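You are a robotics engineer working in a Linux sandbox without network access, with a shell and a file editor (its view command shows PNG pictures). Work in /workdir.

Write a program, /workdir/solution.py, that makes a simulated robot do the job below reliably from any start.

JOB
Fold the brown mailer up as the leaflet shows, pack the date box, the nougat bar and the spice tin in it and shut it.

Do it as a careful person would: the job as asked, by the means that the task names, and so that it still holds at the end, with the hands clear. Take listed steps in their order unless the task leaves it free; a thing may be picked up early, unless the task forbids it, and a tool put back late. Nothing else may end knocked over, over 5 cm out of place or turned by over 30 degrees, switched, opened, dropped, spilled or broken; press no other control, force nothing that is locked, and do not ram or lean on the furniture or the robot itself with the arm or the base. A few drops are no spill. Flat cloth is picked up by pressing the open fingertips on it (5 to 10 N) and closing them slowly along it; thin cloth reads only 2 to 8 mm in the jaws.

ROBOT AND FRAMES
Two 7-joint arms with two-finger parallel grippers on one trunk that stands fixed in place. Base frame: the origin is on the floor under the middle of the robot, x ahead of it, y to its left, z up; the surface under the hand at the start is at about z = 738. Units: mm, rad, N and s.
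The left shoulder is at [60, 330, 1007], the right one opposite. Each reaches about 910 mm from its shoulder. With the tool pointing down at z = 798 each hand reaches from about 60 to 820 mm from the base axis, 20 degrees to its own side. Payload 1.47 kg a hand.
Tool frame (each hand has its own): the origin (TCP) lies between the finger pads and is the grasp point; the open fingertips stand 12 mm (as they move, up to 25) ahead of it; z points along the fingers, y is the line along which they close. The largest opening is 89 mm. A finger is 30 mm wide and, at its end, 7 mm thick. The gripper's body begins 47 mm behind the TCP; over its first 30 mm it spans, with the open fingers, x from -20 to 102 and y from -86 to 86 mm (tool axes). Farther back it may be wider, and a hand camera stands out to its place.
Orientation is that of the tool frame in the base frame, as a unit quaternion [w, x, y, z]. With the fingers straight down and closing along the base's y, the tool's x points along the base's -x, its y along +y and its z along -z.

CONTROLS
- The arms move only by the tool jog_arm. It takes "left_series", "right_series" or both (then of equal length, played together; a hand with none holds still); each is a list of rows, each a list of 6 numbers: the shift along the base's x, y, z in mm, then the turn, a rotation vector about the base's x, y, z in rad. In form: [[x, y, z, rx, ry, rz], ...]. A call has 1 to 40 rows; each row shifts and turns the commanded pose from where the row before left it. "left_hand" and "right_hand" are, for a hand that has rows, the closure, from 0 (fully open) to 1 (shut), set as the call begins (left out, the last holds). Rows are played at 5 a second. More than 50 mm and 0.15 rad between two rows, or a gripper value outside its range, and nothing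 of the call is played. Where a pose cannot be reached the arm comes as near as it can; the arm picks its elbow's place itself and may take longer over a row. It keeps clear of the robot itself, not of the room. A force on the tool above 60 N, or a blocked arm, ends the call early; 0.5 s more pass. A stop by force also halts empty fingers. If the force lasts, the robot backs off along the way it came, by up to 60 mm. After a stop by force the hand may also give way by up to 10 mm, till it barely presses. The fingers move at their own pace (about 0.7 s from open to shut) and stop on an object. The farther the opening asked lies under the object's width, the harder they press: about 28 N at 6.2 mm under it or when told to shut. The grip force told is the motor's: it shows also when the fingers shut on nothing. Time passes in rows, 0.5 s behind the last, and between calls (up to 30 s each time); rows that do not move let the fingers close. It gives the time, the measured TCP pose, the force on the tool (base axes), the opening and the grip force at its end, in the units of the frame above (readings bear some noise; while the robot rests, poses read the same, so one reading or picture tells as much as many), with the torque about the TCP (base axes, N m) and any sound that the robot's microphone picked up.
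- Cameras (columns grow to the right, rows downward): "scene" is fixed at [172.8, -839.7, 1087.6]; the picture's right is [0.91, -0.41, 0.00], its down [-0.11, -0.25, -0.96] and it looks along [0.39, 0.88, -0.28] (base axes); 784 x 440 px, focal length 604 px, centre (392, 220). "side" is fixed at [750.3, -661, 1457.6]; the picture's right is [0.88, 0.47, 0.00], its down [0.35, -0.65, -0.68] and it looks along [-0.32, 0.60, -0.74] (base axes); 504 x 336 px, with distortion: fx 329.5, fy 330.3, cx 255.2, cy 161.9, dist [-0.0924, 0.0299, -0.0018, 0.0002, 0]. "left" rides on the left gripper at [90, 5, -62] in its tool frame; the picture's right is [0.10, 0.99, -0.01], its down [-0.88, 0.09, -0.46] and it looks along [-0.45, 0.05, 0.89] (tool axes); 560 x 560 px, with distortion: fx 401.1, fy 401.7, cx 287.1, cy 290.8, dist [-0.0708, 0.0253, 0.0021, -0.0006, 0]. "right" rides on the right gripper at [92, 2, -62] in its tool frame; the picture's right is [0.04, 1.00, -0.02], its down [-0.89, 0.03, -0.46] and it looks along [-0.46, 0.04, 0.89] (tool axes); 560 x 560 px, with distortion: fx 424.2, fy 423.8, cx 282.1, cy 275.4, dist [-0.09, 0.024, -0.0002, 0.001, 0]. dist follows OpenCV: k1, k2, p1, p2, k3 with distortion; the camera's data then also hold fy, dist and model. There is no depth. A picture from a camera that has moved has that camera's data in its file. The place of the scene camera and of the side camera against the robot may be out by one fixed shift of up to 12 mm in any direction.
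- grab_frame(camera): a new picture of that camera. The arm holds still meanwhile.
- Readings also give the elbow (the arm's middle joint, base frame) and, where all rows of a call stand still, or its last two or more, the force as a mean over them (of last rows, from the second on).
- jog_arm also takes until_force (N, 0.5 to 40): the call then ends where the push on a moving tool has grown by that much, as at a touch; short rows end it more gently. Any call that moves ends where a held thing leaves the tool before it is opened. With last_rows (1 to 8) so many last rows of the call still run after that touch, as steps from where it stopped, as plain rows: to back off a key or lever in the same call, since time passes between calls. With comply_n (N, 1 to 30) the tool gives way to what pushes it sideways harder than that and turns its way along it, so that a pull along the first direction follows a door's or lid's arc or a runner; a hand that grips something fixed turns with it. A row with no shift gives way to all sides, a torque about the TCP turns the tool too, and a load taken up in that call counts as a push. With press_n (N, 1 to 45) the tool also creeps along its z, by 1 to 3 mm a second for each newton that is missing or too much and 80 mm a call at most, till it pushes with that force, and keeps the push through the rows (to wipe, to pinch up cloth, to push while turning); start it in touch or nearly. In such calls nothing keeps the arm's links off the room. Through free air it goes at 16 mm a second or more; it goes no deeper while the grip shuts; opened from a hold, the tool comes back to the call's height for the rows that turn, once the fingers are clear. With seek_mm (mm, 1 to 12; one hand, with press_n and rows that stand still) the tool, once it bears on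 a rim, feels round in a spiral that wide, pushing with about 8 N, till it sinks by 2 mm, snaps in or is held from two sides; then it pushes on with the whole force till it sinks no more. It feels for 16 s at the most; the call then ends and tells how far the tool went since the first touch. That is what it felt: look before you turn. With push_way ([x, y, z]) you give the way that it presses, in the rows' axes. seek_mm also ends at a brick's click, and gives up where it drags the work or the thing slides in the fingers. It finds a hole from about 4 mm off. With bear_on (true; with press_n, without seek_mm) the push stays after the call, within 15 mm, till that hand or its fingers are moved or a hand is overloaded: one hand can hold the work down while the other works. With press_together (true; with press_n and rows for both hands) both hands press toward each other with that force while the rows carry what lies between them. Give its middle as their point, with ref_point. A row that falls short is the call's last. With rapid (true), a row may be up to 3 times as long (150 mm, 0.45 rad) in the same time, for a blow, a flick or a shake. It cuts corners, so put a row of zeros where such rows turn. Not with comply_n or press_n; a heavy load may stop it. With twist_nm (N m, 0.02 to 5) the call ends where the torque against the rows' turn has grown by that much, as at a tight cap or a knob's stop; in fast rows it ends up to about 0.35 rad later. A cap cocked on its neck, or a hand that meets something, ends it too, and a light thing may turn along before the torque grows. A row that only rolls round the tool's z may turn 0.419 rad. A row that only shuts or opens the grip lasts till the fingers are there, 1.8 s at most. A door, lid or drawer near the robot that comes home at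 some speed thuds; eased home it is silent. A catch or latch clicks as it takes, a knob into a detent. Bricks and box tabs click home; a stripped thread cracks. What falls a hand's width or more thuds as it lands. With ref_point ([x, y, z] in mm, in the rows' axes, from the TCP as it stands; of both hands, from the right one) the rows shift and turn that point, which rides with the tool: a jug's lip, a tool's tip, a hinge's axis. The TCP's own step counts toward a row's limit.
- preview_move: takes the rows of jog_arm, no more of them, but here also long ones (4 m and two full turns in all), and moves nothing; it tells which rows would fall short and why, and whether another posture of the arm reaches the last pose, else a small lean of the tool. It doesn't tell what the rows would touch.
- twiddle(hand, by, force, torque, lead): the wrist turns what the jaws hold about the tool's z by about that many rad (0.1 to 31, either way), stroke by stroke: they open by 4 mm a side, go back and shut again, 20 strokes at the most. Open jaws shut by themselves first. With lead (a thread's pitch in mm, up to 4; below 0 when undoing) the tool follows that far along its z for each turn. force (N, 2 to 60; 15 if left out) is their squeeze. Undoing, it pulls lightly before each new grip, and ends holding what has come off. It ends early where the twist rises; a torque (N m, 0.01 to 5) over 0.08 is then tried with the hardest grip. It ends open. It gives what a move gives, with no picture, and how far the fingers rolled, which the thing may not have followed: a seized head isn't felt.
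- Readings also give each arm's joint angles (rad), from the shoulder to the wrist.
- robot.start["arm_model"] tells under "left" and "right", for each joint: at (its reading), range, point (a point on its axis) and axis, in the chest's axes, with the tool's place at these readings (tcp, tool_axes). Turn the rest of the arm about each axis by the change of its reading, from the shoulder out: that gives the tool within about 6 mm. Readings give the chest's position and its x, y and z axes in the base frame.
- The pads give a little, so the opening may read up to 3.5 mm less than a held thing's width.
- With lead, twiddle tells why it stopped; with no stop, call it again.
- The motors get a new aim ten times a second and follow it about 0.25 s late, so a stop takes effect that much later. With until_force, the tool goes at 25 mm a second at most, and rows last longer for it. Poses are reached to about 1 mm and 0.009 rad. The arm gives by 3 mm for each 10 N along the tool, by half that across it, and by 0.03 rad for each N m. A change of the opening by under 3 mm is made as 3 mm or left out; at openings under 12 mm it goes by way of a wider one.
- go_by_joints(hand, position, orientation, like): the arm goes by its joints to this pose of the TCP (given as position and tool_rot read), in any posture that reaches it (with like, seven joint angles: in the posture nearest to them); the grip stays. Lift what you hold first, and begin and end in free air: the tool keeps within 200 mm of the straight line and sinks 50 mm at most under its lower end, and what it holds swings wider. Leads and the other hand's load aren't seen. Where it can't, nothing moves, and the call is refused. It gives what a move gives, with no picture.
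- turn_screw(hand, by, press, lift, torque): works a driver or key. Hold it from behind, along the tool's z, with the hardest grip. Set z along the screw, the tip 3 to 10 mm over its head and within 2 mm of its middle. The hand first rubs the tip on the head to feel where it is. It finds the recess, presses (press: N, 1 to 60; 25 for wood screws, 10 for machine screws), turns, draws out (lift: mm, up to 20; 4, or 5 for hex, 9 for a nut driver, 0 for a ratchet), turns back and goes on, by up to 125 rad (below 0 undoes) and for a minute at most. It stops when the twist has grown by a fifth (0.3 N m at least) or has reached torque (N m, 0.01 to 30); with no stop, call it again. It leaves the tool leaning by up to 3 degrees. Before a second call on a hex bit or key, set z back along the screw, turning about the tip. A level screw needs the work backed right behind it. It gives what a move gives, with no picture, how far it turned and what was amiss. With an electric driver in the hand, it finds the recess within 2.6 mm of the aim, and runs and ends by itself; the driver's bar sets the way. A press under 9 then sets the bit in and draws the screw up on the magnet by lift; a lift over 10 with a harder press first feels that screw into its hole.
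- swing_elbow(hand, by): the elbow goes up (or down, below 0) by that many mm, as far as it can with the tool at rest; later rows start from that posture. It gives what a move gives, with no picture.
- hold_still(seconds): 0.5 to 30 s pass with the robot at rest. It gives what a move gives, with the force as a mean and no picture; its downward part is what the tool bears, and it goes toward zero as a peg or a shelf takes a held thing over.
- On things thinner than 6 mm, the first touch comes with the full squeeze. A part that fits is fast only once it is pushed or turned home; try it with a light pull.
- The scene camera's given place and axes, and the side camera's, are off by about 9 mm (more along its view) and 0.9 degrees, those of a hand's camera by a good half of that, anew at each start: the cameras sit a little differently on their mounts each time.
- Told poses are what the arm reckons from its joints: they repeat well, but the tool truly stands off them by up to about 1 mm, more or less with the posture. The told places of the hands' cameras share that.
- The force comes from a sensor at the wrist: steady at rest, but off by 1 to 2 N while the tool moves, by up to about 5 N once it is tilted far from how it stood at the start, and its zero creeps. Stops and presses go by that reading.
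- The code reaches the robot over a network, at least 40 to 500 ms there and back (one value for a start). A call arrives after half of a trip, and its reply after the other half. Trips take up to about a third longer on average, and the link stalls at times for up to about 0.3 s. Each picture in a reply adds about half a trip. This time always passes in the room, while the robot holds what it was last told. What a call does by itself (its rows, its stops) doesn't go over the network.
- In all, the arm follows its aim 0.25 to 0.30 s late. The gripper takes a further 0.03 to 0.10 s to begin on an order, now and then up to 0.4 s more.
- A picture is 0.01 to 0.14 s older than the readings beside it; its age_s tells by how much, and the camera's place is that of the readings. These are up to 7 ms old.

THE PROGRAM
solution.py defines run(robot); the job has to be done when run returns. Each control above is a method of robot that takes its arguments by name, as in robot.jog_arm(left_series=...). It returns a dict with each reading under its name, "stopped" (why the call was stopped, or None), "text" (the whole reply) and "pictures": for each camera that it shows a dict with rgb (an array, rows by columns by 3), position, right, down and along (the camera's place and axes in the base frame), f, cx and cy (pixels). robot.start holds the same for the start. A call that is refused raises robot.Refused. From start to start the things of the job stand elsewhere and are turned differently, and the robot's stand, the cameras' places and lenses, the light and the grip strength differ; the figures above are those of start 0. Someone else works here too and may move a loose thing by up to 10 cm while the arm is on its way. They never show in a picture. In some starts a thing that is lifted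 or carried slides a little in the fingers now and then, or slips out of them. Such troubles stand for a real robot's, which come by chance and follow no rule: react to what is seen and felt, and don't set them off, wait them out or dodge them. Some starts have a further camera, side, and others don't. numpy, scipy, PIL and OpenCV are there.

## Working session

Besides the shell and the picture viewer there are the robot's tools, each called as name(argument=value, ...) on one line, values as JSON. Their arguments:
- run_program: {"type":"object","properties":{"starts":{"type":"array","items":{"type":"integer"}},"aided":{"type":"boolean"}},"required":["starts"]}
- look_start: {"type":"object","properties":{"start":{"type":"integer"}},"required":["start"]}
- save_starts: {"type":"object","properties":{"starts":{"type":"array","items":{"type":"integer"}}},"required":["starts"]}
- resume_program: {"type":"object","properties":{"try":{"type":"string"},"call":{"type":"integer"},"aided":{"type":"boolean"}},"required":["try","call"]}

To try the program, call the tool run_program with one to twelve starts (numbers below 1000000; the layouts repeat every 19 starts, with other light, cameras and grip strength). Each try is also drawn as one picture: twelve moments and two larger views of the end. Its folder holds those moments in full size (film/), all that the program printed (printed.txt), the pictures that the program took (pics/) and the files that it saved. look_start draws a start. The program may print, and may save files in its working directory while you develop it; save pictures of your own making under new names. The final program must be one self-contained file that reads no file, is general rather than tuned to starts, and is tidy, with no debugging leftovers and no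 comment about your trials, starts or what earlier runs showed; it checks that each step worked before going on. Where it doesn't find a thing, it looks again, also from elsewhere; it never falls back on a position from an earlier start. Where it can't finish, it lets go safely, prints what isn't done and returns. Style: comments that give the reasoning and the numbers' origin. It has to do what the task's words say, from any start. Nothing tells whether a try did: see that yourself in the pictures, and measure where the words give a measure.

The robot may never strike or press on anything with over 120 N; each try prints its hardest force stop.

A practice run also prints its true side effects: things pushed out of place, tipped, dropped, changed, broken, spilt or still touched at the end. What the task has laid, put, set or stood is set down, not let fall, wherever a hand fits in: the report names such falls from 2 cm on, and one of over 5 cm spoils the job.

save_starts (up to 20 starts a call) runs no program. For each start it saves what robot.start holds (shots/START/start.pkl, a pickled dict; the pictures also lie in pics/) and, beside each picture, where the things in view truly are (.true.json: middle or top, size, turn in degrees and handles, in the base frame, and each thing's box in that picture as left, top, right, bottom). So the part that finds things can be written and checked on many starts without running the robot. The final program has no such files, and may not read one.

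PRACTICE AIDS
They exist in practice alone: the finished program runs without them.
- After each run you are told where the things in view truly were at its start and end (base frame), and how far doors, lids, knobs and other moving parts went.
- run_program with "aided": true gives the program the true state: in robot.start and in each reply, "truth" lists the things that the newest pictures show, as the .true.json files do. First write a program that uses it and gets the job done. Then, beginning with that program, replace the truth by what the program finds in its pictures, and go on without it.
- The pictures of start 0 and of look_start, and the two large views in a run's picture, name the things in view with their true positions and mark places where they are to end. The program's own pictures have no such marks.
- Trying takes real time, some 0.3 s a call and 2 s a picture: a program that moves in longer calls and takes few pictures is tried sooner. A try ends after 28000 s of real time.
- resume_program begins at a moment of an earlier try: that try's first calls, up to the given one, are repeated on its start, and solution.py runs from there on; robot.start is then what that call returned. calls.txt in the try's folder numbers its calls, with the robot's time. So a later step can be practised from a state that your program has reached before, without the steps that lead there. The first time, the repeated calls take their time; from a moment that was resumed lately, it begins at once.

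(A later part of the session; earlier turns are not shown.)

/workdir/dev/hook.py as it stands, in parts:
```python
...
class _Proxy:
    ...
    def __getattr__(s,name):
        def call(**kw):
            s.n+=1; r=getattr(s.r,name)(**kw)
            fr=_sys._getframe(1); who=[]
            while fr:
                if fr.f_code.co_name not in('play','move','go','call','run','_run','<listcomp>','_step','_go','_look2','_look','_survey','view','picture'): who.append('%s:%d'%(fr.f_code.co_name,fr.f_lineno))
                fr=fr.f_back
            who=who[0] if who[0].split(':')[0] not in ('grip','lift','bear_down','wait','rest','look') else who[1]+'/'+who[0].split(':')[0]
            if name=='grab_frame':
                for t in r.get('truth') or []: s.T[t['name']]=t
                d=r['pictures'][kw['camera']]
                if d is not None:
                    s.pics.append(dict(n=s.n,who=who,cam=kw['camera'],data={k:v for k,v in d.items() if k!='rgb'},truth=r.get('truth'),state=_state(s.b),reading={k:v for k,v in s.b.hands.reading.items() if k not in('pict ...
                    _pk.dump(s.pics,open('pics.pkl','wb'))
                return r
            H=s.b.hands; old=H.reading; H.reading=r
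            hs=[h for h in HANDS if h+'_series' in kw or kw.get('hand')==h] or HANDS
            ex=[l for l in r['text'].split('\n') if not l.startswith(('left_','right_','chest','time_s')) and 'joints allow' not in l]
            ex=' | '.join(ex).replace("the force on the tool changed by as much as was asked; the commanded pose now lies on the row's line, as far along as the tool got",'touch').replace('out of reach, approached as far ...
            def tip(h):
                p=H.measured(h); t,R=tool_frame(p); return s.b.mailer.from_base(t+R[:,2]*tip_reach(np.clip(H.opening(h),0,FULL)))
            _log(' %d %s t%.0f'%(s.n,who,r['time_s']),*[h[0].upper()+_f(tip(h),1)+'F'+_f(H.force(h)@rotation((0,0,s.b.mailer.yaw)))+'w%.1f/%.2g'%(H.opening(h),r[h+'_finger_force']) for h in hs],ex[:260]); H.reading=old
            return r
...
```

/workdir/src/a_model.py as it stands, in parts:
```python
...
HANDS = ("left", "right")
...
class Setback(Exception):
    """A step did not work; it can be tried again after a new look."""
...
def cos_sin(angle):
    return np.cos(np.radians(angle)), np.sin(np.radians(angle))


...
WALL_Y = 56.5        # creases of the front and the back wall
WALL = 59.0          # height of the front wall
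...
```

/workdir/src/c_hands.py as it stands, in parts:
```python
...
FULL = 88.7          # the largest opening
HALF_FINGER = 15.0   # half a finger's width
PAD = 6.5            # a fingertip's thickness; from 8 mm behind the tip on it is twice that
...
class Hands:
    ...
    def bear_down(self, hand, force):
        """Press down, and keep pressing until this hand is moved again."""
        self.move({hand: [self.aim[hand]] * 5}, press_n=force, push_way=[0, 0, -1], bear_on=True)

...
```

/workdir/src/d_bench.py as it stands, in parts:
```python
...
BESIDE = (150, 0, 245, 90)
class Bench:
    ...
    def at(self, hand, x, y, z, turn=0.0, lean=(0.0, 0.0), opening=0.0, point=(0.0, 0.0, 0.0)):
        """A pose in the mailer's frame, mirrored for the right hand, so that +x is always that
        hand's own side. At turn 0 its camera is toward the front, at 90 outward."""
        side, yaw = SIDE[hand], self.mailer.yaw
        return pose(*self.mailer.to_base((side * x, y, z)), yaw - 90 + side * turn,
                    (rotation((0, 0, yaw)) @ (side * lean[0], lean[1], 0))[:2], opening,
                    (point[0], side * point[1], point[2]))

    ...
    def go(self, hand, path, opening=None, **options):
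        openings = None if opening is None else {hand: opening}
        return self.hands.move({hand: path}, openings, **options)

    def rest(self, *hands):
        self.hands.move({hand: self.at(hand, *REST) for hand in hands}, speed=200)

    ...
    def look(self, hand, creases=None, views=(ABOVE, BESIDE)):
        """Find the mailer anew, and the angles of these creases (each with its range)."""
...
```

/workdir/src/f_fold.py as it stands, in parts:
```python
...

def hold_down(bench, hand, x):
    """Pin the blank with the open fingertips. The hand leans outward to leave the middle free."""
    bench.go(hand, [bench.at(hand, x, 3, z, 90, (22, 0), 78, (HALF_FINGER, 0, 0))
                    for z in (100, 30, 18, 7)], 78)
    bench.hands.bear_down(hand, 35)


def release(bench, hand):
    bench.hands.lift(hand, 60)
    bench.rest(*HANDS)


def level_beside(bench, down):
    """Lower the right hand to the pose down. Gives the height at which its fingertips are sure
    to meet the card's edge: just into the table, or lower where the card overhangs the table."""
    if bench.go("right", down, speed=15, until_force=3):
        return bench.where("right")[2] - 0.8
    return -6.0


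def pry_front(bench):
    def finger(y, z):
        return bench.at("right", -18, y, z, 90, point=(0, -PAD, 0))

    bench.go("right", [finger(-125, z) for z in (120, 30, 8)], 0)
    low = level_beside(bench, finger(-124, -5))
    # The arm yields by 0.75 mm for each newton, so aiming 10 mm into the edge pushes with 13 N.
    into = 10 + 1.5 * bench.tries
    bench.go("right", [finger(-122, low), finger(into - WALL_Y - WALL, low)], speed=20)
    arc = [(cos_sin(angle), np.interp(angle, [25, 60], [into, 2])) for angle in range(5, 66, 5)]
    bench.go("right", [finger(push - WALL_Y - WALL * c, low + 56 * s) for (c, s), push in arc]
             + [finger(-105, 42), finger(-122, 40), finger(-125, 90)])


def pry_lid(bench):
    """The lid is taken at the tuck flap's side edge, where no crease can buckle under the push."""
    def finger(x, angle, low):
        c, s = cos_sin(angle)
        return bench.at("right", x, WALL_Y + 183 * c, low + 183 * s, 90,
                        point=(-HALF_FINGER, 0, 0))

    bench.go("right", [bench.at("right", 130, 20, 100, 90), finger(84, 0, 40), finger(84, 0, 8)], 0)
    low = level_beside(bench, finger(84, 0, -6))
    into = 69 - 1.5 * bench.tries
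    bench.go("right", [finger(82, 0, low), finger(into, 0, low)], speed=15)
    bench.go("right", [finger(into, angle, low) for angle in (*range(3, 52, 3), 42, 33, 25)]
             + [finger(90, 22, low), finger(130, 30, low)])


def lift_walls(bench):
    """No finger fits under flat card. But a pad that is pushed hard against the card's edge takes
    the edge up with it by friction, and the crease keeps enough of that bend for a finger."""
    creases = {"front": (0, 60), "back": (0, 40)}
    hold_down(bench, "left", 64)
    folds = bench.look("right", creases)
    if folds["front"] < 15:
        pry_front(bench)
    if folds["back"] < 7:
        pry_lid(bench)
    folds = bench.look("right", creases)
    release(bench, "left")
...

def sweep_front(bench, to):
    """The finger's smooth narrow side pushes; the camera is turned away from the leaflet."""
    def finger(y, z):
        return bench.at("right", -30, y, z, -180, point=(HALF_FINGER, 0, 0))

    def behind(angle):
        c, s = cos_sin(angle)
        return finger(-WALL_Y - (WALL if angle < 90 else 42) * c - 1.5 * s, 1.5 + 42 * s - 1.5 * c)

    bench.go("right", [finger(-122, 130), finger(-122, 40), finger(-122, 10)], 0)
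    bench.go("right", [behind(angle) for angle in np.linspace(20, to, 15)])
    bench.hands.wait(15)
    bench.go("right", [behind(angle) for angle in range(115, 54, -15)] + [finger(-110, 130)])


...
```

```bash
cd /workdir && cat src/e_goods.py
```

```text
# ---------------------------------------------------------------------------------------------
# Handling the goods

GRIP_Z = 8.0     # fingertips above a good's foot: any deeper and they don't fit into the box
REACH = 625.0    # the largest stretch that is asked of an arm


def outline(good, margin=0.0):
    """Points all round a good's footprint."""
    x, y = np.clip(np.multiply(cos_sin(np.arange(0, 360, 22.5)), np.sqrt(2)), -1, 1)
    local = np.c_[x * (good.length / 2 + margin), y * (good.width / 2 + margin)]
    return good.centre + local @ rotation((0, 0, good.yaw))[:2, :2].T


def choose_grip(bench, name):
    """The hand and the pose that take a good across its width. The hand leans along the good
    only as far as its reach demands, and keeps its camera over bare table where it can."""
    good = bench.goods[name]
    ways = np.arange(0, 360, 30) if name == "spice tin" else good.yaw + np.array([0, 180])
    options = []
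    for way in ways:
        along = np.array(cos_sin(way))
        crowded = 1 - bench.bare(good.centre + np.outer(range(70, 150, 10), along)).mean()
        # Beyond 20 degrees toward the camera, the camera would touch the table.
        for hand, lean in product(HANDS, range(-45, 21, 5)):
            middle = bearing(hand, good.centre)
            turn = nearest(way, middle)
            grip = pose(*good.centre, bench.table + GRIP_Z + abs(lean) / 8, turn, lean * along,
                        good.width)
            if (abs(turn - middle) <= 150 and SIDE[hand] * good.centre[1] > -100
                    and max(stretch(hand, grip), stretch(hand, raised(grip, 110))) <= REACH):
                options.append((3 * abs(lean) + 12 * crowded + abs(turn - middle) / 40
                                + stretch(hand, grip) / 50, hand, grip))
    if not options:
        raise Setback(f"the {name} is out of reach")
    return min(options, key=lambda option: option[0])[1:]


def holds(bench, hand):
    """The jaws are never told to shut fully on a good, so any force means that it is there."""
    return bench.hands.squeeze(hand) > 0.35


def close_gently(bench, hand, name):
    """A carton can crack when the jaws are asked for a millimetre less than its width, so they
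    creep up on it and stop some 0.4 mm past the first touch. They make no step under 3 mm, and
    therefore open again before each one."""
    opening = max(bench.goods[name].width, GOODS[name][1]) + 2.5
    least, touches = opening - 12, 0
    while touches < 4 + bench.tries or bench.hands.squeeze(hand) < 0.9:
        opening -= 0.08 if touches else 0.2
        if opening < least:
            raise Setback(f"the {name} isn't between the fingers")
        bench.hands.grip(hand, opening + 3.2)
        bench.hands.grip(hand, opening)
        touches = touches + 1 if holds(bench, hand) else max(touches - 1, 0)


def pick_up(bench, name):
    """Grip a good and lift it a little. Gives the hand."""
    hand = None
    for _ in range(4):
        if hand:
            bench.go(hand, raised(bench.hands.aim[hand], 60))
        hand, grip = choose_grip(bench, name)
        # Someone may move it while the arm is on its way, so the last look is from just above.
        for height in (110, 40):
            before = bench.goods[name]
            good = find_good(name, bench.view({hand: raised(grip, height)}), bench.table)
            if good is None:
                bench.survey()
                hand = None
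                break
            bench.goods[name] = good
            shift = good.centre - before.centre
            turn = 0 if name == "spice tin" else nearest(good.yaw - before.yaw, 0, 180)
            if np.linalg.norm(shift) > 25 or abs(turn) > 12:
                break
            grip = grip + np.r_[shift, 0, turn, np.zeros(5)]
        else:
            break
    else:
        raise Setback(f"the {name} isn't where it was seen")
    if bench.go(hand, grip, good.width + 26, until_force=4) and bench.where(hand)[2] > 15:
        raise Setback(f"a finger met something above the {name}")
    bench.picture(hand)
    if name == "spice tin":
        bench.hands.grip(hand, good.width - 6)
    else:
        close_gently(bench, hand, name)
    bench.go(hand, raised(grip, 30), speed=40)
    if not holds(bench, hand):
        raise Setback(f"the {name} isn't in the hand")
    return hand


def put_down(bench, hand, place, highest):
    """Lower the held good to the pose place until it bears, and let it go if that is no more
    than highest above place."""
    bench.go(hand, raised(place, -2), until_force=4)
    if bench.hands.measured(hand)[2] > place[2] + highest:
        raise Setback("the good met something on its way down")
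    bench.hands.grip(hand, bench.hands.opening(hand) + 9)


# ---------------------------------------------------------------------------------------------
# Laying the work out

CELL = 5.0   # the table is mapped in cells this wide
CORNER = np.array([150.0, -750.0])
CELLS = CORNER + CELL * np.stack(np.meshgrid(np.arange(170), np.arange(300)), -1)
# Where the hands come low beside the mailer while they fold it at the spot.
ELBOW_ROOM = [(350, 215), (510, 285), (670, 215), (670, -215), (510, -285), (350, -215)]
# Inner corners of the blank's outline: between the ears and the side flaps, and behind the wings.
NOOKS = np.array(rectangle(-140, 140, -58.5, 58.5) + [(WING_X, 217.5), (-WING_X, 217.5)])


def covered(polygons):
    """A map of the cells within these polygons."""
    cells = np.zeros(CELLS.shape[:2], np.uint8)
    for polygon in polygons:
        cv2.fillPoly(cells, [np.round((polygon - CORNER) / CELL).astype(np.int32)], 1)
    return cells > 0


def distance(cells, places):
    """How far each of the places is from the nearest marked cell."""
    index = np.moveaxis((places - CORNER) / CELL, -1, 0)[::-1]
    return map_coordinates(distance_transform_edt(~cells) * CELL, index, order=1)


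def route(mailer):
    """The blank on its way to the spot. It is slid first and turned there, because there its
    circle is clear of the robot and of the leaflet."""
    start = mailer.to_base(PIVOT)
    end = Mailer(SPOT + (0, 0, start[2]), SPOT_YAW).to_base(PIVOT)
    stages = [(pivot, mailer.yaw)
              for pivot in np.linspace(start, end, int(np.linalg.norm(end - start) / 15) + 2)]
    stages += [(end, yaw)
               for yaw in np.linspace(mailer.yaw, SPOT_YAW, int(abs(SPOT_YAW - mailer.yaw) / 5) + 2)]
    return [Mailer(pivot - rotation((0, 0, yaw)) @ PIVOT, yaw) for pivot, yaw in stages]


def swept(mailer):
    """The cells that the blank, or a finger in one of its nooks, passes on that way."""
    shapes = [panel.outline for panel in PANELS.values()]
    shapes += [nook + np.sign(nook) * np.array(rectangle(0, 44, 0, 44)) for nook in NOOKS]
    return covered(stage.to_base(np.insert(shape, 2, 0, axis=1))[:, :2]
                   for stage in route(mailer) for shape in shapes)


def free_place(bench, name, hand):
    """A place for a good on the bare table, out of the way and within that hand's easy reach."""
    good = bench.goods[name]
    table = binary_closing(bench.bare(CELLS) | covered([outline(good, 20)]), iterations=2)
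    taken = (~table | swept(bench.mailer) | covered([ELBOW_ROOM])
             | covered(outline(other, 20) for other in bench.goods.values() if other is not good))
    places = CELLS[::2, ::2].reshape(-1, 2)
    radius = np.linalg.norm(places - SHOULDER[hand][:2], axis=1)
    places = places[(radius > 300) & (radius < 660) & (SIDE[hand] * places[:, 1] > 230)]
    options = []
    for yaw in (0, 45, 90, 135):
        rim = outline(good._replace(centre=0, yaw=yaw))
        room = distance(taken, places[:, None] + rim).min(1)
        worth = np.minimum(room, 30) - np.linalg.norm(places - good.centre, axis=1) / 50
        options.append((worth.max(), room[worth.argmax()], yaw, *places[worth.argmax()]))
    _, room, yaw, *centre = max(options)
    if room < 10:
        raise Setback(f"there is no free place for the {name}")
    return good._replace(centre=np.array(centre), yaw=yaw)


def set_aside(bench, name):
    free_place(bench, name, choose_grip(bench, name)[0])   # pick nothing up without a place for it
    hand = pick_up(bench, name)
    good = free_place(bench, name, hand)
    lifted = bench.hands.aim[hand]
    middle = bearing(hand, good.centre)
    turn = nearest(good.yaw, np.clip(lifted[3], middle - 55, middle + 55), 180)
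    lean = rotation((0, 0, turn - lifted[3]))[:2, :2] @ lifted[4:6]
    over = np.r_[good.centre, lifted[2], turn, lean, lifted[6:]]
    bench.go(hand, over, speed=120)
    if not holds(bench, hand):
        raise Setback(f"the {name} slipped out of the fingers")
    put_down(bench, hand, raised(over, -30), 12)
    bench.goods[name] = good
    bench.go(hand, raised(over, 90))


def aside(bench, hand):
    """A pose from which a hand sees the middle of the table without being in the other's way."""
    return pose(500, SIDE[hand] * 260, bench.table + 330, SIDE[hand] * 90)


def in_nook(mailer, nook, turn=0, gap=0.0, z=0.0):
    """Shut fingertips in a nook of the blank, turned against it by some quarter turns."""
    half = np.roll([HALF_FINGER, PAD], turn // 90)
    return pose(*mailer.to_base(np.r_[nook + np.sign(nook) * (half + gap), z]), mailer.yaw + turn)


def next_stroke(mailer):
    """The two opposite nooks by which the hands take the blank farthest along its route, and
    that part of the route. The left hand stays left of the right one, so the arms never cross.
    The nooks behind the wings swing out over the table's edge, so they are the last resort."""
    whole, options = route(mailer), []
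    for choice in (NOOKS[:4], NOOKS):
        for nooks in (pair for pair in product(choice, choice) if all(pair[0] * pair[1] < 0)):
            stages = []
            for stage in whole:
                left, right = (in_nook(stage, nook, gap=14) for nook in nooks)
                needed = max(stretch("left", left), stretch("right", right))
                if needed > REACH or left[1] - right[1] < 80:
                    break
                stages.append(stage)
            options.append((len(stages) - needed / 1000, dict(zip(HANDS, nooks)), stages))
        _, nooks, stages = max(options, key=lambda option: option[0])
        if len(stages) > 2:
            return nooks, stages
    raise Setback("the blank is out of reach")


def quarter_turn(hand, nook, stages):
    """The turn of the fingers in a nook that keeps the wrist within its range, and the camera,
    which sticks out by 112 mm, farthest from the leaflet ahead and the robot behind."""
    def awkward(turn):
        poses = [in_nook(stage, nook, turn) for stage in stages]
        return (max(155, *(abs(p[3] - bearing(hand, p)) for p in poses)),
                max(150, *(abs(p[0] + 112 * cos_sin(p[3])[0] - 480) for p in poses)),
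                abs(poses[0][3] - SIDE[hand] * 90))

    return min(range(-450, 271, 90), key=awkward)


def slide_blank(bench):
    """A fingertip in each of two opposite nooks cages the blank, so it follows the hands however
    well it slides on the table."""
    def fingers(hand, mailer, gap, z):
        return in_nook(mailer, nooks[hand], turns[hand], gap, z)

    nooks, stages = next_stroke(bench.mailer)
    turns = {hand: quarter_turn(hand, nooks[hand], stages) for hand in HANDS}
    pictures = bench.view({hand: fingers(hand, bench.mailer, 14, 130) for hand in HANDS})
    if fit_mailer(bench.mailer, pictures, tolerance=8) < 0.4:
        return   # it was moved meanwhile, and the next survey tells where to
    bench.hands.move({hand: [fingers(hand, bench.mailer, 14, z) for z in (60, 30, 8)]
                      for hand in HANDS}, dict.fromkeys(HANDS, 0))
    # Where the nook lies beyond the table's edge, the finger meets nothing.
    level = dict.fromkeys(HANDS, 1.2)
    for hand in HANDS:
        if bench.go(hand, fingers(hand, bench.mailer, 14, -5), speed=15, until_force=3):
            level[hand] = bench.where(hand)[2] + 0.8
    if max(level.values()) < 8:
        bench.hands.move({hand: [fingers(hand, bench.mailer, gap, level[hand]) for gap in (14, 0)]
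                          for hand in HANDS}, speed=30)
        bench.hands.move({hand: [fingers(hand, stage, 0, level[hand]) for stage in stages]
                          + [fingers(hand, stages[-1], gap, level[hand]) for gap in (0, 3, 6)]
                          for hand in HANDS}, speed=90)
    bench.hands.move({hand: raised(bench.hands.aim[hand], 100) for hand in HANDS})


def feel_height(bench):
    """Set the open fingers on the blank's middle, to learn how high the table is."""
    pivot = bench.mailer.to_base(PIVOT)
    hand = "left" if pivot[1] > 0 else "right"
    on = pose(*pivot, SIDE[hand] * 90, opening=FULL)
    bench.hands.move({hand: raised(on, 150), OTHER[hand]: aside(bench, OTHER[hand])},
                     dict.fromkeys(HANDS, FULL), speed=220)
    bench.go(hand, raised(on, 35))
    if not bench.go(hand, raised(on, -25), until_force=4):
        raise Setback("the fingers didn't meet the blank")
    bench.mailer.origin[2] += bench.where(hand)[2] - CARD
    bench.hands.lift(hand, 120)


def calibrate(bench):
    """The cameras' told places are some 5 mm out, and the folds need about 2. The flat blank,
    seen from three sides and heights, is the target that shows how each camera really sits."""
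    feel_height(bench)
    pictures = []
    middle = np.clip(bench.mailer.to_base(PIVOT)[1], -60, 60)
    for x, y, z, turn in ((450, 150, 300, -165), (570, 150, 260, -15), (490, 130, 190, 90)):
        pictures += bench.view({hand: pose(x, middle + side * y, bench.table + z, side * turn)
                                for hand, side in SIDE.items()})
    search_mailer(bench.mailer, pictures, (120, 120), 40)
    if fit_mailer(bench.mailer, pictures, mounts=list(bench.mounts.values())) < 0.4:
        raise Setback("the blank's edges don't show well enough")


def find_things(bench):
    """Bring the arms into a known posture, find the things and measure the blank."""
    for hand in sorted(HANDS, key=lambda hand: SIDE[hand] * bench.hands.aim[hand][1]):
        # Elbow up and the wrist in the middle of its range.
        bench.hands.go_by_joints(hand, pose(520, SIDE[hand] * 330, bench.table + 340),
                                 [0, -0.05, 0, 1.75, 0, 1.45, 0])
    bench.survey(blank=True)
    calibrate(bench)


def lay_out(bench):
    """Set aside the goods that are in the way or hard to reach, and bring the blank to the spot."""
    for _ in range(8):
        bench.survey(blank=True)
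        placed = (np.linalg.norm((bench.mailer.origin - SPOT)[:2]) < 14
                  and abs(bench.mailer.yaw - SPOT_YAW) < 7)
        needed = swept(bench.mailer) | covered([ELBOW_ROOM] * int(placed))
        in_the_way = [name for name, good in bench.goods.items()
                      if distance(needed, outline(good)).min() < (1 if placed else 12)
                      or placed and choose_grip(bench, name)[1][4:6].any()]
        for name in in_the_way:
            bench.hands.move({hand: aside(bench, hand) for hand in HANDS}, speed=220)
            set_aside(bench, name)
        if not in_the_way:
            if placed:
                return
            slide_blank(bench)
    raise Setback("the blank doesn't come to lie free at the spot")
```

```bash
cd /workdir && sed -n '/== 3/,$p' runs/036_start0*/log.txt | cut -c1-200; echo; sed -n '/== 3/,$p' runs/036_start18*/log.txt | cut -c1-200 | head -30; echo; head -30 runs/020*/log.txt | cut -c1-200
```

```text
== 3 lift the front wall and the lid (try 0) call 130 t216
 131 hold_down:988 t220 L[48.8 4.4 14.7]F[1 -0 -0]w77.7/0.1 
 132 hold_down:990/bear_down t222 L[46.8 1.1 7.6]F[3 7 33]w82.9/17 
 133 lift_walls:1040/look t225 R[-40.9 1.8 256.4]F[-0 1 -0]w88.7/0.1 
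@134 look [514.4 -0.9 738.4 90.2] err[-0.0 0.1 -0.0] sh[0.56 0.60 0.56 0.60] F=3(0)
 135 pry_front:1010 t230 R[18.0 -129.6 7.3]F[-0 0 0]w0.0/23 
 136 level_beside:1001 t232 R[17.8 -128.6 0.1]F[-0 1 0]w0.0/23 stopped in row 5 (right hand): touch
 137 pry_front:1014 t233 R[16.4 -119.3 2.2]F[1 -9 -0]w0.0/22 
 138 pry_front:1016 t238 R[17.8 -132.4 90.1]F[0 0 -0]w0.0/23 
 139 pry_lid:1027 t243 R[-99.5 239.0 7.9]F[-0 1 0]w0.0/23 
 140 level_beside:1001 t244 R[-99.3 238.8 -6.6]F[-0 1 -0]w0.0/22 
 141 pry_lid:1030 t246 R[-86.2 239.2 -6.5]F[-4 1 1]w0.0/22 
 142 pry_lid:1031 t252 R[-145.8 214.6 85.1]F[0 0 0]w0.0/22 
 143 lift_walls:1045/look t255 R[-40.4 -0.4 257.0]F[0 1 0]w88.7/0.1 
@144 look [516.5 -1.9 738.4 89.3] err[0.3 -0.3 -0.1] sh[0.54 0.60 0.54 0.60] F=14(11)
 145 release:994/lift t257 L[50.8 10.5 37.0]F[0 -0 -0]w78.0/0 stopped in row 2 (left hand): the held thing left the tool
 146 release:994/lift t258 L[53.3 9.0 72.0]F[1 -0 0]w78.0/0.1 
 147 release:995/rest t262 L[229.9 -30.3 159.0]F[-0 -0 0]w78.0/0.1 R[-231.2 -30.0 162.1]F[0 1 -0]w88.7/0 
## Setback while trying to lift the front wall and the lid: the card's edge slid off the finger
 148 let_go:653/grip t264 L[229.9 -30.3 162.9]F[-0 -0 0]w88.7/0.1 
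 149 let_go:657 t265 L[229.5 -30.6 243.1]F[-0 -0 0]w88.7/0 
 150 let_go:653/grip t266 R[-231.3 -30.0 162.0]F[0 1 -0]w88.7/0.1 
 151 let_go:657 t268 R[-231.2 -30.4 241.5]F[-0 0 -0]w88.7/0.1 
 152 let_go:661 t270 L[229.2 -30.6 161.5]F[-0 -0 1]w88.7/0.1 
 153 let_go:661 t272 R[-229.9 -29.9 161.7]F[0 1 -0]w88.7/0 
== 3 lift the front wall and the lid (try 1) call 153 t272
 154 hold_down:988 t276 L[49.3 2.8 12.3]F[1 -0 -0]w78.0/0 
 155 hold_down:990/bear_down t278 L[47.9 -1.8 7.8]F[3 7 34]w82.4/18 
 156 lift_walls:1040/look t282 R[-40.5 0.2 256.2]F[0 1 -0]w88.7/0 
@157 look [519.4 -2.8 738.4 89.6] err[0.0 0.0 -0.0] sh[0.63 0.62 0.63 0.62] F=14(11)
 158 pry_front:1010 t287 R[18.0 -131.5 7.0]F[0 0 -0]w0.0/22 
 159 level_beside:1001 t288 R[17.7 -131.1 -0.1]F[-0 0 2]w0.0/22 stopped in row 5 (right hand): touch
 160 pry_front:1014 t290 R[14.5 -123.0 6.8]F[1 -17 3]w0.0/22 
 161 pry_front:1016 t294 R[16.9 -131.7 89.6]F[0 1 -0]w0.0/22 
 162 pry_lid:1027 t299 R[-99.2 239.8 7.1]F[0 1 0]w0.0/23 
 163 level_beside:1001 t301 R[-99.1 239.2 -7.0]F[0 1 -0]w0.0/23 
 164 pry_lid:1030 t303 R[-84.4 240.1 -6.8]F[-3 1 1]w0.0/22 
 165 pry_lid:1031 t308 R[-145.5 215.5 84.5]F[0 1 0]w0.0/23 
 166 lift_walls:1045/look t311 R[-39.3 0.5 256.7]F[0 1 0]w88.7/0.1 
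@167 look [519.8 -4.3 738.4 88.0] err[0.2 -0.3 0.1] sh[0.38 0.62 0.38 0.62] F=31(30)
 168 release:994/lift t313 L[52.0 7.3 38.2]F[0 -0 0]w78.9/0.3 stopped in row 2 (left hand): the held thing left the tool
 169 release:994/lift t314 L[52.9 7.4 72.7]F[0 -1 0]w78.9/0.1 
 170 release:995/rest t319 L[229.7 -29.6 158.8]F[-0 -0 0]w78.9/0.1 R[-230.3 -28.7 161.7]F[0 1 -0]w88.7/0 
## Setback while trying to lift the front wall and the lid: the card's edge slid off the finger
 171 let_go:653/grip t320 L[229.7 -29.5 162.5]F[-0 -0 0]w88.7/0.1 
 172 let_go:657 t322 L[229.6 -29.9 243.0]F[-0 -0 0]w88.7/0 
 173 let_go:653/grip t323 R[-230.3 -28.7 161.8]F[0 1 0]w88.7/0 
 174 let_go:657 t325 R[-230.0 -29.4 241.8]F[0 1 -0]w88.7/0.1 
 175 let_go:661 t326 L[229.8 -30.3 162.2]F[-0 -1 0]w88.7/0 
 176 let_go:661 t328 R[-229.7 -30.5 161.6]F[0 1 0]w88.7/0 
## dev stop
## end t328 real 313 cpu 17

== 3 lift the front wall and the lid (try 0) call 171 t304
 172 hold_down:988 t309 L[48.3 4.3 15.3]F[0 0 0]w78.8/0.1 
 173 hold_down:990/bear_down t311 L[46.5 0.1 7.4]F[2 6 31]w83.6/16 
 174 lift_walls:1040/look t315 R[-39.4 1.0 256.8]F[0 0 -0]w88.4/0.2 
@175 look [513.4 -1.7 748.5 89.7] err[-0.2 -0.5 0.0] sh[0.42 0.44 0.42 0.44] F=4(0)
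 176 pry_front:1010 t319 R[17.9 -130.5 7.5]F[-0 -0 -0]w0.0/23 
 177 level_beside:1001 t321 R[18.5 -129.8 0.2]F[0 -0 -0]w0.0/23 stopped in row 5 (right hand): touch
 178 pry_front:1014 t324 R[15.6 -119.3 1.8]F[2 -11 -1]w0.0/23 
 179 pry_front:1016 t328 R[17.6 -131.4 89.7]F[0 0 -1]w0.0/23 
 180 pry_lid:1027 t333 R[-99.5 239.2 7.1]F[0 0 -0]w0.0/23 
 181 level_beside:1001 t335 R[-99.5 238.7 -6.6]F[0 -0 -1]w0.0/23 
 182 pry_lid:1030 t337 R[-85.4 238.7 -6.3]F[-3 -0 -0]w0.0/22 
 183 pry_lid:1031 t343 R[-144.9 212.9 84.9]F[0 -0 -0]w0.0/23 
 184 lift_walls:1045/look t346 R[-40.1 -1.5 256.4]F[0 -0 -0]w88.8/0.2 
@185 look [516.6 -1.9 748.5 88.8] err[0.0 -0.1 -0.2] sh[0.40 0.45 0.40 0.45] F=15(12)
 186 release:994/lift t348 L[50.1 12.3 41.5]F[-0 0 1]w78.0/0 stopped in row 2 (left hand): the held thing left the tool
 187 release:994/lift t349 L[52.1 11.1 72.4]F[-0 0 1]w78.0/0 
 188 release:995/rest t354 L[230.5 -30.7 157.3]F[-0 -0 1]w78.0/0 R[-229.4 -30.8 161.5]F[0 -0 -0]w88.8/0 
## Setback while trying to lift the front wall and the lid: the card's edge slid off the finger
 189 let_go:653/grip t355 L[230.3 -30.7 161.2]F[-0 -0 0]w88.8/0.1 
 190 let_go:657 t357 L[229.9 -30.9 241.5]F[0 -0 0]w88.8/0 
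 191 let_go:653/grip t358 R[-229.3 -30.9 161.4]F[1 -0 -0]w88.8/0 
 192 let_go:657 t360 R[-230.0 -31.0 241.1]F[0 -0 -0]w88.8/0.1 
 193 let_go:661 t362 L[229.7 -29.6 162.2]F[0 -0 1]w88.8/0 
 194 let_go:661 t363 R[-230.2 -29.9 161.8]F[-0 -0 -0]w88.8/0.1 
== 3 lift the front wall and the lid (try 1) call 194 t363
 195 hold_down:988 t368 L[50.4 3.7 12.8]F[0 0 1]w78.0/0.1 
 196 hold_down:990/bear_down t370 L[48.4 -0.1 7.5]F[2 6 31]w84.4/17 
 197 lift_walls:1040/look t372 R[-40.6 0.3 256.3]F[0 -0 -1]w88.8/0.1 
@198 look [520.3 -2.9 748.5 89.2] err[0.1 -0.3 -0.2] sh[0.45 0.45 0.45 0.45] F=15(12)

   angles BW=-0 LBE=0 LIW=0 LOW=-0 LWT=0 L=-0 RBE=0 RIW=0 RLW=0 ROW=-0 RWT=0 [([509.0, -17.0, 738.0], 79.0, 0)]
   frame [509.1 -17.  736.8] 78.6 4
turn t8 L[179.3 -1.7 149.6]F[-0.0 0.1 0.1]w69.9 R[-178.4 -60.0 150.0]F[-0.4 -0.2 0.1]w0.0 
 t10 L[62.3 3.9 6.3]F[0.0 -0.1 0.0]w80.0 
press t12 L[60.1 1.8 -1.3]F[1.8 8.3 31.2]w89.1 
 t15 R[19.5 -122.9 6.0]F[-0.2 -0.2 0.0]w0.0 
push t17 R[20.1 -113.9 1.4]F[3.0 -12.4 -0.2]w0.0 
pry t20 R[19.1 -85.9 50.3]F[-0.0 -9.5 8.1]w0.0 
 t27 R[-82.8 238.9 5.8]F[0.2 -0.4 0.1]w0.0 
dn t28 R[-82.8 238.8 -2.0]F[-0.1 -0.1 0.0]w0.0 
push t30 R[-73.7 239.3 -6.9]F[-7.1 1.6 1.6]w0.0 
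pry15 t32 R[-72.9 233.6 39.6]F[-6.3 0.4 -1.0]w0.0 
pry30 t34 R[-72.8 215.9 83.5]F[-6.8 2.5 -0.5]w0.0 
pry45 t36 R[-72.7 186.3 122.1]F[-6.5 1.8 0.0]w0.0 
   angles BW=37 FW=27 LLW=0 L=12 RBE=0 RFE=0 RIW=-0 RLW=0 ROW=0 RWT=-0 TF=-0 [([509.0, -18.0, 739.0], 78.0, 0)]
 t39 R[-120.7 200.2 100.0]F[-0.3 -0.4 -0.2]w0.0 
 t40 L[61.5 3.9 8.2]F[0.2 0.2 0.4]w80.0 R[-120.1 199.3 100.0]F[-0.2 0.1 0.1]w0.0 stopped in row 1 (left hand): the held thing left the tool; the commanded pose is now the measured one
 t41 L[62.0 4.6 37.5]F[-0.3 -0.3 -0.1]w80.0 
   angles BW=11 FW=27 LBE=0 LLW=0 RBE=0 RFE=-0 RIW=-0 RLW=0 ROW=0 RWT=-0 TF=1 [([509.0, -18.0, 738.0], 78.0, 0)]
   frame [508.8 -17.7 736.8] 78.0 4
 t44 L[185.2 0.0 6.5]F[0.1 -0.3 0.1]w80.0 
press t46 L[183.9 -2.7 -1.3]F[-1.7 8.1 31.9]w88.7 
 t50 R[39.4 -122.4 15.5]F[0.1 0.2 0.2]w0.0 
sweep t54 R[38.6 -31.8 37.0]F[-0.5 -2.3 2.7]w0.0 
   angles BW=11 FW=126 LFE=-0 LOW=0 LWT=-0 RBE=0 RFE=-0 RIW=0 RLW=0 ROW=-0 RWT=-0 [([509.0, -18.0, 739.0], 78.0, 0)]
 t73 R[-0.4 -99.0 120.0]F[-0.1 -0.1 -0.2]w0.0 
   angles BW=11 FW=76 LFE=-0 LOW=0 LWT=-0 RBE=0 RFE=-0 RIW=0 RLW=0 ROW=-0 RWT=-0 [([509.0, -18.0, 739.0], 78.0, 0)]
 t79 R[29.5 278.5 36.5]F[-0.3 0.3 -0.2]w0.0 
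sw30 t80 R[29.5 247.4 110.4]F[-0.6 1.0 -0.2]w0.0 
sw45 t82 R[29.8 213.0 156.4]F[-0.2 0.9 -0.7]w0.0 
```

```bash
cd /workdir && python - <<'E'
s=open('src/f_fold.py').read()
a=s.index('def hold_down'); b=s.index('def release(')
s=s[:a]+'''def hold_down(bench, hand, x, y=3.0, turn=90.0, lean=22.0):
    """Pin the blank with the open fingertips. The hand leans outward to leave the middle free."""
    bench.go(hand, [bench.at(hand, x, y, z, turn, (lean, 0), 78, (HALF_FINGER, 0, 0))
                    for z in (100, 30, 18, 7)], 78)
    bench.hands.bear_down(hand, 40)


'''+s[b:]
a=s.index('def pry_front'); b=s.index('def sweep_front')
s=s[:a]+'''def pry_front(bench):
    def finger(y, z):
        return bench.at("right", -18, y, z, 90, point=(0, -PAD, 0))

    bench.go("right", [finger(-125, z) for z in (120, 30, 8)], 0)
    low = level_beside(bench, finger(-124, -5))
    # Both arms together yield by about 1 mm for each newton, and the edge needs 10 N at least.
    into = 15 + bench.tries
    arc = [finger(into - WALL_Y - WALL * c, low + 52 * s)
           for c, s in map(cos_sin, range(0, 61, 5))]
    bench.go("right", [finger(-122, low), arc[0]], speed=20)
    bench.go("right", arc[1:])
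    bench.go("right", [finger(-105, 42), finger(-122, 40), finger(-125, 90)])


def pry_lid(bench):
    """The lid is taken at the tuck flap's side edge, where no crease can buckle under the push."""
    def finger(x, angle, low, radius=186):
        c, s = cos_sin(angle)
        return bench.at("right", x, WALL_Y + radius * c, low + radius * s, 90,
                        point=(-HALF_FINGER, 0, 0))

    bench.go("right", [bench.at("right", 150, 60, 100, 90)]
             + [finger(84, 0, z, 184) for z in (40, 8)], 0)
    low = level_beside(bench, finger(84, 0, -6, 184))
    # The holding hand yields by twisting, so that 13 mm into the edge are a push of only 7 N.
    into = 75 - 13 - 2 * bench.tries
    bench.go("right", [finger(82, 0, low, 184), finger(into, 0, low)], speed=15)
    bench.go("right", [finger(into, angle, low) for angle in range(3, 52, 3)])
    bench.go("right", [finger(into, angle, low) for angle in (42, 33, 25)]
             + [finger(90, 22, low), finger(130, 30, low)])


def lift_wall(bench, wall):
    """No finger fits under flat card. But a pad that is pushed hard against the card's edge takes
    the edge up with it by friction, and the crease keeps enough of that bend for a finger."""
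    # The holding hand stands as near to the line of the push as there is room.
    hold, pry, enough = {"front": ((64,), pry_front, 20),
                         "back": ((-10, 20, 0, 0), pry_lid, 7)}[wall]
    bench.rest("right")
    hold_down(bench, "left", *hold)
    if bench.look("right", {wall: (0, 60)}, (BESIDE,))[wall] < enough:
        pry(bench)
    folds = bench.look("right", {wall: (0, 60)}, (BESIDE,))
    release(bench, "left")
    if folds[wall] < enough:
        raise Setback("the card's edge slid off the finger")


def lift_walls(bench):
    lift_wall(bench, "back")
    lift_wall(bench, "front")


'''+s[b:]
open('src/f_fold.py','w').write(s)
E
dev/mk first=3 run=036_start18 tries=1
```

```text
resume at call 171
```

resume_program(try="036_start18", call=171, aided=true)

```text
start 18: the program ran to its end; ended at 340 s after 14 calls; force stops 1, the hardest at 60 N; side effects: none; picture: runs/037_start18/film.png
truly, at the start (base frame, mm): brown mailer middle [476.0, -28.0, 750.0], turned -84.0 degrees; date box middle [698.0, 354.0, 758.0], turned -34.0 degrees; brown mailer inside top [480.0, -28.0, 752.0], turned -84.0 degrees; nougat bar middle [491.0, -304.0, 757.0], turned -77.0 degrees; spice tin middle [816.0, -224.0, 757.0], turned -133.0 degrees; brown mailer left inner wall middle [456.0, 155.0, 750.0], turned to 0.0 degrees (shut 90.0, open 0.0); brown mailer left wall top middle [460.0, 123.0, 750.0], turned to 0.0 degrees (shut 90.0, open 0.0); brown mailer left outer wall middle [463.0, 91.0, 750.0], turned to -0.0 degrees (shut 90.0, open 0.0); brown mailer left front ear middle [380.0, 74.0, 750.0], turned to -0.0 degrees (shut 90.0, open 0.0); brown mailer right front ear middle [405.0, -149.0, 750.0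], turned to -0.0 degrees (shut 90.0, open 0.0); brown mailer right inner wall middle [497.0, -211.0, 750.0], turned to 0.0 degrees (shut 90.0, open 0.0); brown mailer right wall top middle [493.0, -179.0, 750.0], turned to 0.0 degrees (shut 90.0, open 0.0); brown mailer right outer wall middle [490.0, -147.0, 750.0], turned to -0.0 degrees (shut 90.0, open 0.0); brown mailer left back ear middle [548.0, 93.0, 750.0], turned to 0.0 degrees (shut 90.0, open 0.0); brown mailer front wall middle [392.0, -37.0, 750.0], turned to 0.0 degrees (shut 90.0, open 0.0); brown mailer right back ear middle [573.0, -130.0, 750.0], turned to 0.0 degrees (shut 90.0, open 0.0)
truly, at the end (base frame, mm): brown mailer middle [518.0, -7.0, 750.0], turned 89.0 degrees; date box middle [698.0, 354.0, 758.0], turned -34.0 degrees; brown mailer inside top [514.0, -7.0, 752.0], turned 89.0 degrees; nougat bar middle [489.0, -340.0, 757.0], turned 0.0 degrees; spice tin middle [710.0, -259.0, 757.0], turned -88.0 degrees; brown mailer right inner wall middle [523.0, 177.0, 750.0], turned to 0.0 degrees (shut 90.0, open 0.0); brown mailer left inner wall middle [514.0, -191.0, 751.0], turned to 0.0 degrees (shut 90.0, open 0.0); brown mailer right wall top middle [522.0, 146.0, 750.0], turned to 0.0 degrees (shut 90.0, open 0.0); brown mailer left wall top middle [515.0, -159.0, 750.0], turned to 0.1 degrees (shut 90.0, open 0.0); brown mailer right outer wall middle [521.0, 113.0, 750.0], turned to 0.1 degrees (shut 90.0, open 0.0); brown mailer left outer wall middle [516.0, -127.0, 750.0], turned to 0.3 degrees (shut 90.0, open 0.0); brown mailer left front ear middle [600.0, -121.0, 750.0], turned to 0.1 degrees (shut 90.0, open 0.0); brown mailer right front ear middle [605.0, 104.0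, 750.0], turned to 0.0 degrees (shut 90.0, open 0.0); brown mailer right back ear middle [437.0, 108.0, 750.0], turned to 0.0 degrees (shut 90.0, open 0.0); brown mailer left back ear middle [432.0, -117.0, 750.0], turned to 0.2 degrees (shut 90.0, open 0.0); brown mailer right lid wing middle [350.0, 98.0, 750.0], turned to 0.0 degrees (shut 90.0, open 0.0)
truly, parts that move: brown mailer left inner wall turns from 90 (shut) to 0 (open) degrees: 0 at the start, 0 to 0 on the way, 0 at the end; brown mailer left wall top turns from 90 (shut) to 0 (open) degrees: 0 at the start, 0 to 0.1 on the way, 0.1 at the end; brown mailer left outer wall turns from 90 (shut) to 0 (open) degrees: -0 at the start, -0.2 to 0.3 on the way, 0.3 at the end; brown mailer left front ear turns from 90 (shut) to 0 (open) degrees: -0 at the start, -0 to 0.1 on the way, 0.1 at the end; brown mailer right front ear turns from 90 (shut) to 0 (open) degrees: -0 at the start, -0 to 0.2 on the way, 0 at the end; brown mailer right inner wall turns from 90 (shut) to 0 (open) degrees: 0 at the start, 0 to 0 on the way, 0 at the end; brown mailer right wall top turns from 90 (shut) to 0 (open) degrees: 0 at the start, 0 to 0 on the way, 0 at the end; brown mailer right outer wall turns from 90 (shut) to 0 (open) degrees: -0 at the start, -0 to 0.1 on the way, 0.1 at the end
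Setback while trying to lift the front wall and the lid: stopped in row 6 (left hand): the force on the tool passed its limit at 60 N (the readings are from after the stop); the commanded pose is now the measured one
```

```bash
cd /workdir && cut -c1-200 runs/037*/log.txt
```

```text
== 3 lift the front wall and the lid (try 0) call 171 t305
 172 lift_wall:1045/rest t308 R[-229.8 -30.4 162.2]F[-0 0 -0]w88.4/0 
 173 hold_down:988 t312 L[-9.3 35.1 6.5]F[0 -0 0]w78.8/0.1 
 174 hold_down:990/bear_down t313 L[-14.5 29.6 1.9]F[4 5 33]w84.8/19 
 175 lift_wall:1047/look t317 R[-149.9 0.5 256.7]F[0 -0 -0]w88.4/0.1 
@176 look [515.8 -4.9 748.5 89.9] err[-0.6 0.1 0.1] sh[0.66 0.66 0.66 0.66] 
 177 pry_lid:1028 t321 R[-98.3 240.9 7.2]F[0 0 -1]w0.0/23 
 178 level_beside:1001 t323 R[-97.2 241.0 -6.1]F[0 -0 -0]w0.0/23 
 179 pry_lid:1033 t325 R[-88.0 241.2 -6.3]F[0 -0 -0]w0.0/23 stops so far: 1, the hardest at 60 N | stopped in row 6 (left hand): the force on the tool passed its limit at 60 N (the readings are from a
## Setback while trying to lift the front wall and the lid: stopped in row 6 (left hand): the force on the tool passed its limit at 60 N (the readings are from after the stop); the commanded pose is n
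 180 let_go:653/grip t327 L[-11.4 32.9 6.9]F[-0 -0 0]w88.8/0 stops so far: 1, the hardest at 60 N
 181 let_go:657 t329 L[-9.9 34.8 83.6]F[0 -0 1]w88.8/0.1 stops so far: 1, the hardest at 60 N
 182 let_go:653/grip t330 R[-88.4 241.3 -7.2]F[0 -0 -0]w14.0/0 stops so far: 1, the hardest at 60 N
 183 let_go:657 t332 R[-88.5 241.3 72.5]F[0 -0 -1]w14.0/0 stops so far: 1, the hardest at 60 N
 184 let_go:661 t335 L[230.1 -29.9 158.7]F[-0 -0 1]w88.8/0.1 stops so far: 1, the hardest at 60 N
 185 let_go:661 t340 R[-230.4 -30.1 149.3]F[-0 -0 -1]w14.0/0 stops so far: 1, the hardest at 60 N
## dev stop
## end t340 real 46 cpu 1
```

```bash
cd /workdir && python - <<'E'
s=open('dev/hook.py').read()
s=s.replace("hs=[h for h in HANDS if h+'_series' in kw or kw.get('hand')==h] or HANDS","hs=[h for h in HANDS if h+'_series' in kw or kw.get('hand')==h or np.linalg.norm(r[h+'_wrist_force'])>6] or HANDS")
open('dev/hook.py','w').write(s)
E
ls runs/037*/ runs/037*/film; grep -n "^17[3-9]" runs/037*/calls.txt | cut -c1-250
```

```text
runs/037_start18/:
calls.txt
film
film.png
log.txt
pics
pics.pkl
printed.txt
solution.py
states.json

runs/037_start18/film:
00_0s.png
01_19s.png
02_38s.png
03_65s.png
04_95s.png
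05_115s.png
06_147s.png
07_178s.png
08_211s.png
09_251s.png
10_300s.png
11_340s.png
173:173 311.6 s jog_arm
174:174 313.4 s jog_arm
175:175 316.8 s jog_arm
176:176 317.0 s grab_frame
177:177 321.4 s jog_arm
178:178 323.2 s jog_arm
179:179 325.0 s jog_arm
```

View /workdir/runs/037_start18/film.png

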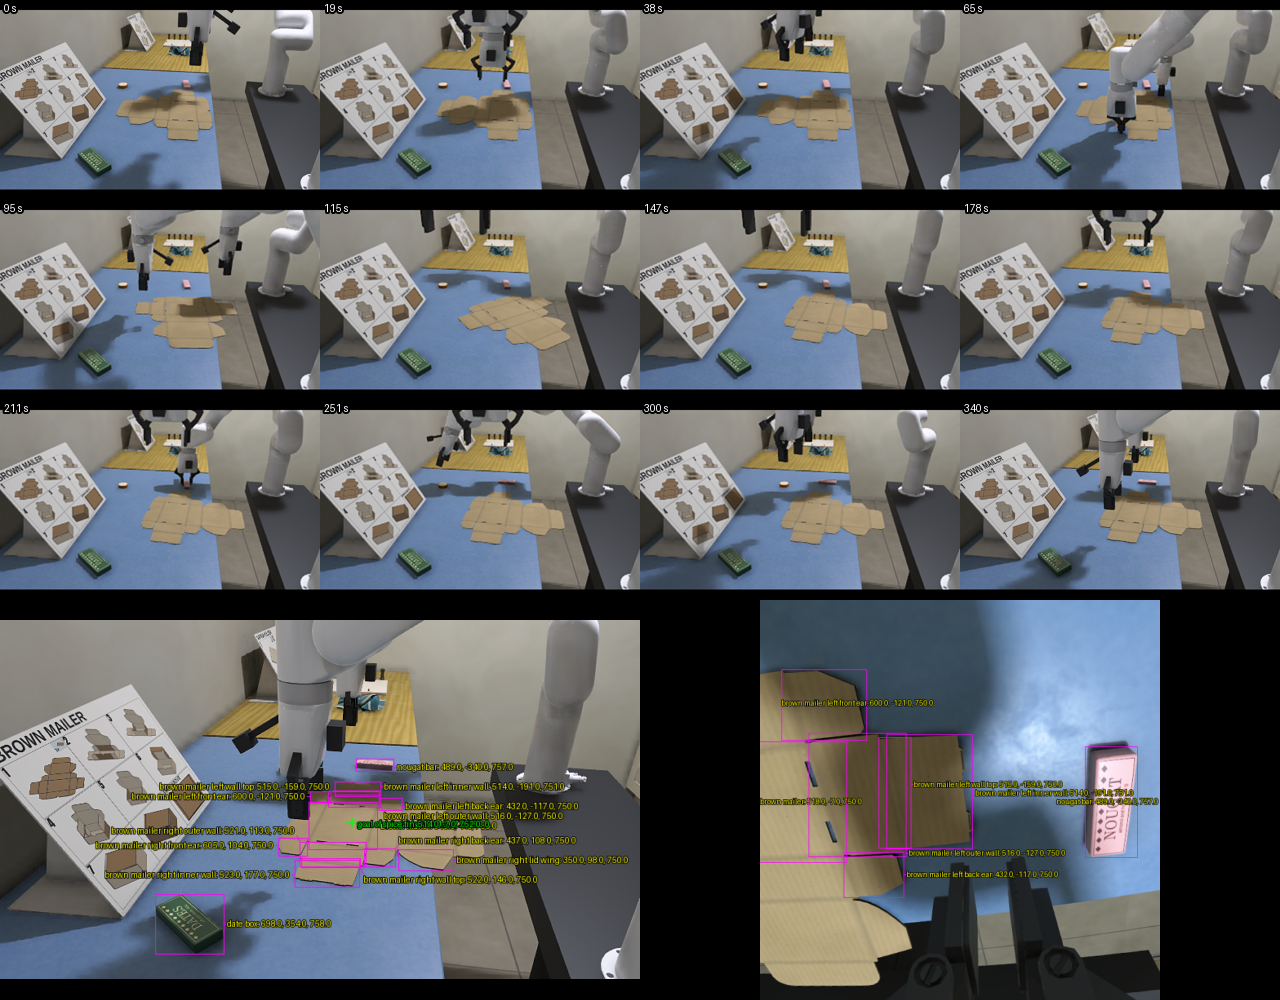

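```bash
cd /workdir && python - <<'E'
s=open('src/f_fold.py').read()
s=s.replace('''(lean, 0), 78, (HALF_FINGER, 0, 0))
                    for z in (100, 30, 18, 7)], 78)
    bench.hands.bear_down(hand, 40)''','''(lean, 0), FULL, (HALF_FINGER, 0, 0))
                    for z in (100, 30, 18, 7)], FULL)
    bench.hands.bear_down(hand, 33)''')
open('src/f_fold.py','w').write(s)
E
dev/mk first=3 run=036_start18 tries=1
```

```text
resume at call 171
```

resume_program(try="036_start18", call=171, aided=true)

```text
start 18: the program ran to its end; ended at 1182 s after 383 calls; force stops 0; side effects: none; picture: runs/038_start18/film.png
truly, at the start (base frame, mm): brown mailer middle [476.0, -28.0, 750.0], turned -84.0 degrees; date box middle [698.0, 354.0, 758.0], turned -34.0 degrees; brown mailer inside top [480.0, -28.0, 752.0], turned -84.0 degrees; nougat bar middle [491.0, -304.0, 757.0], turned -77.0 degrees; spice tin middle [816.0, -224.0, 757.0], turned -133.0 degrees; brown mailer left inner wall middle [456.0, 155.0, 750.0], turned to 0.0 degrees (shut 90.0, open 0.0); brown mailer left wall top middle [460.0, 123.0, 750.0], turned to 0.0 degrees (shut 90.0, open 0.0); brown mailer left outer wall middle [463.0, 91.0, 750.0], turned to -0.0 degrees (shut 90.0, open 0.0); brown mailer left front ear middle [380.0, 74.0, 750.0], turned to -0.0 degrees (shut 90.0, open 0.0); brown mailer right front ear middle [405.0, -149.0, 750.0], turned to -0.0 degrees (shut 90.0, open 0.0); brown mailer right inner wall middle [497.0, -211.0, 750.0], turned to 0.0 degrees (shut 90.0, open 0.0); brown mailer right wall top middle [493.0, -179.0, 750.0], turned to 0.0 degrees (shut 90.0, open 0.0); brown mailer right outer wall middle [490.0, -147.0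, 750.0], turned to -0.0 degrees (shut 90.0, open 0.0); brown mailer left back ear middle [548.0, 93.0, 750.0], turned to 0.0 degrees (shut 90.0, open 0.0); brown mailer front wall middle [392.0, -37.0, 750.0], turned to 0.0 degrees (shut 90.0, open 0.0); brown mailer right back ear middle [573.0, -130.0, 750.0], turned to 0.0 degrees (shut 90.0, open 0.0)
truly, at the end (base frame, mm): brown mailer middle [560.0, -4.0, 750.0], turned 86.0 degrees; date box middle [529.0, -1.0, 761.0], turned -94.0 degrees; brown mailer inside top [556.0, -4.0, 752.0], turned 86.0 degrees; nougat bar middle [579.0, -7.0, 760.0], turned 86.0 degrees; spice tin middle [550.0, -7.0, 778.0], turned -91.0 degrees; brown mailer left wall top middle [554.0, -92.0, 808.0], turned to 85.2 degrees (shut 90.0, open 0.0); brown mailer right wall top middle [565.0, 83.0, 808.0], turned to 89.1 degrees (shut 90.0, open 0.0); brown mailer left outer wall middle [554.0, -95.0, 779.0], turned to 89.5 degrees (shut 90.0, open 0.0); brown mailer left front ear middle [586.0, -94.0, 778.0], turned to 89.5 degrees (shut 90.0, open 0.0); brown mailer right outer wall middle [566.0, 86.0, 779.0], turned to 89.5 degrees (shut 90.0, open 0.0); brown mailer right front ear middle [597.0, 81.0, 778.0], turned to 89.5 degrees (shut 90.0, open 0.0); brown mailer left lid wing middle [554.0, -84.0, 785.0], turned to 88.9 degrees (shut 90.0, open 0.0); brown mailer left inner wall middle [554.0, -88.0, 780.0], turned to 94.0 degrees (shut 90.0, open 0.0); brown mailer right lid wing middle [565.0, 75.0, 785.0], turned to 89.2 degrees (shut 90.0, open 0.0); brown mailer right inner wall middle [565.0, 79.0, 780.0], turned to 90.2 degrees (shut 90.0, open 0.0); brown mailer left back ear middle [523.0, -90.0, 777.0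], turned to 89.5 degrees (shut 90.0, open 0.0)
truly, parts that move: brown mailer left inner wall turns from 90 (shut) to 0 (open) degrees: 0 at the start, 0 to 110.3 on the way, 94 at the end; brown mailer left wall top turns from 90 (shut) to 0 (open) degrees: 0 at the start, -0.3 to 99 on the way, 85.2 at the end; brown mailer left outer wall turns from 90 (shut) to 0 (open) degrees: -0 at the start, -0 to 90.4 on the way, 89.5 at the end; brown mailer left front ear turns from 90 (shut) to 0 (open) degrees: -0 at the start, -0 to 150.8 on the way, 89.5 at the end; brown mailer right front ear turns from 90 (shut) to 0 (open) degrees: -0 at the start, -0 to 153.9 on the way, 89.5 at the end; brown mailer right inner wall turns from 90 (shut) to 0 (open) degrees: 0 at the start, 0 to 109.5 on the way, 90.2 at the end; brown mailer right wall top turns from 90 (shut) to 0 (open) degrees: 0 at the start, -0.4 to 98.8 on the way, 89.1 at the end; brown mailer right outer wall turns from 90 (shut) to 0 (open) degrees: -0 at the start, -0.6 to 90.4 on the way, 89.5 at the end
The mailer is folded, packed and shut.
```

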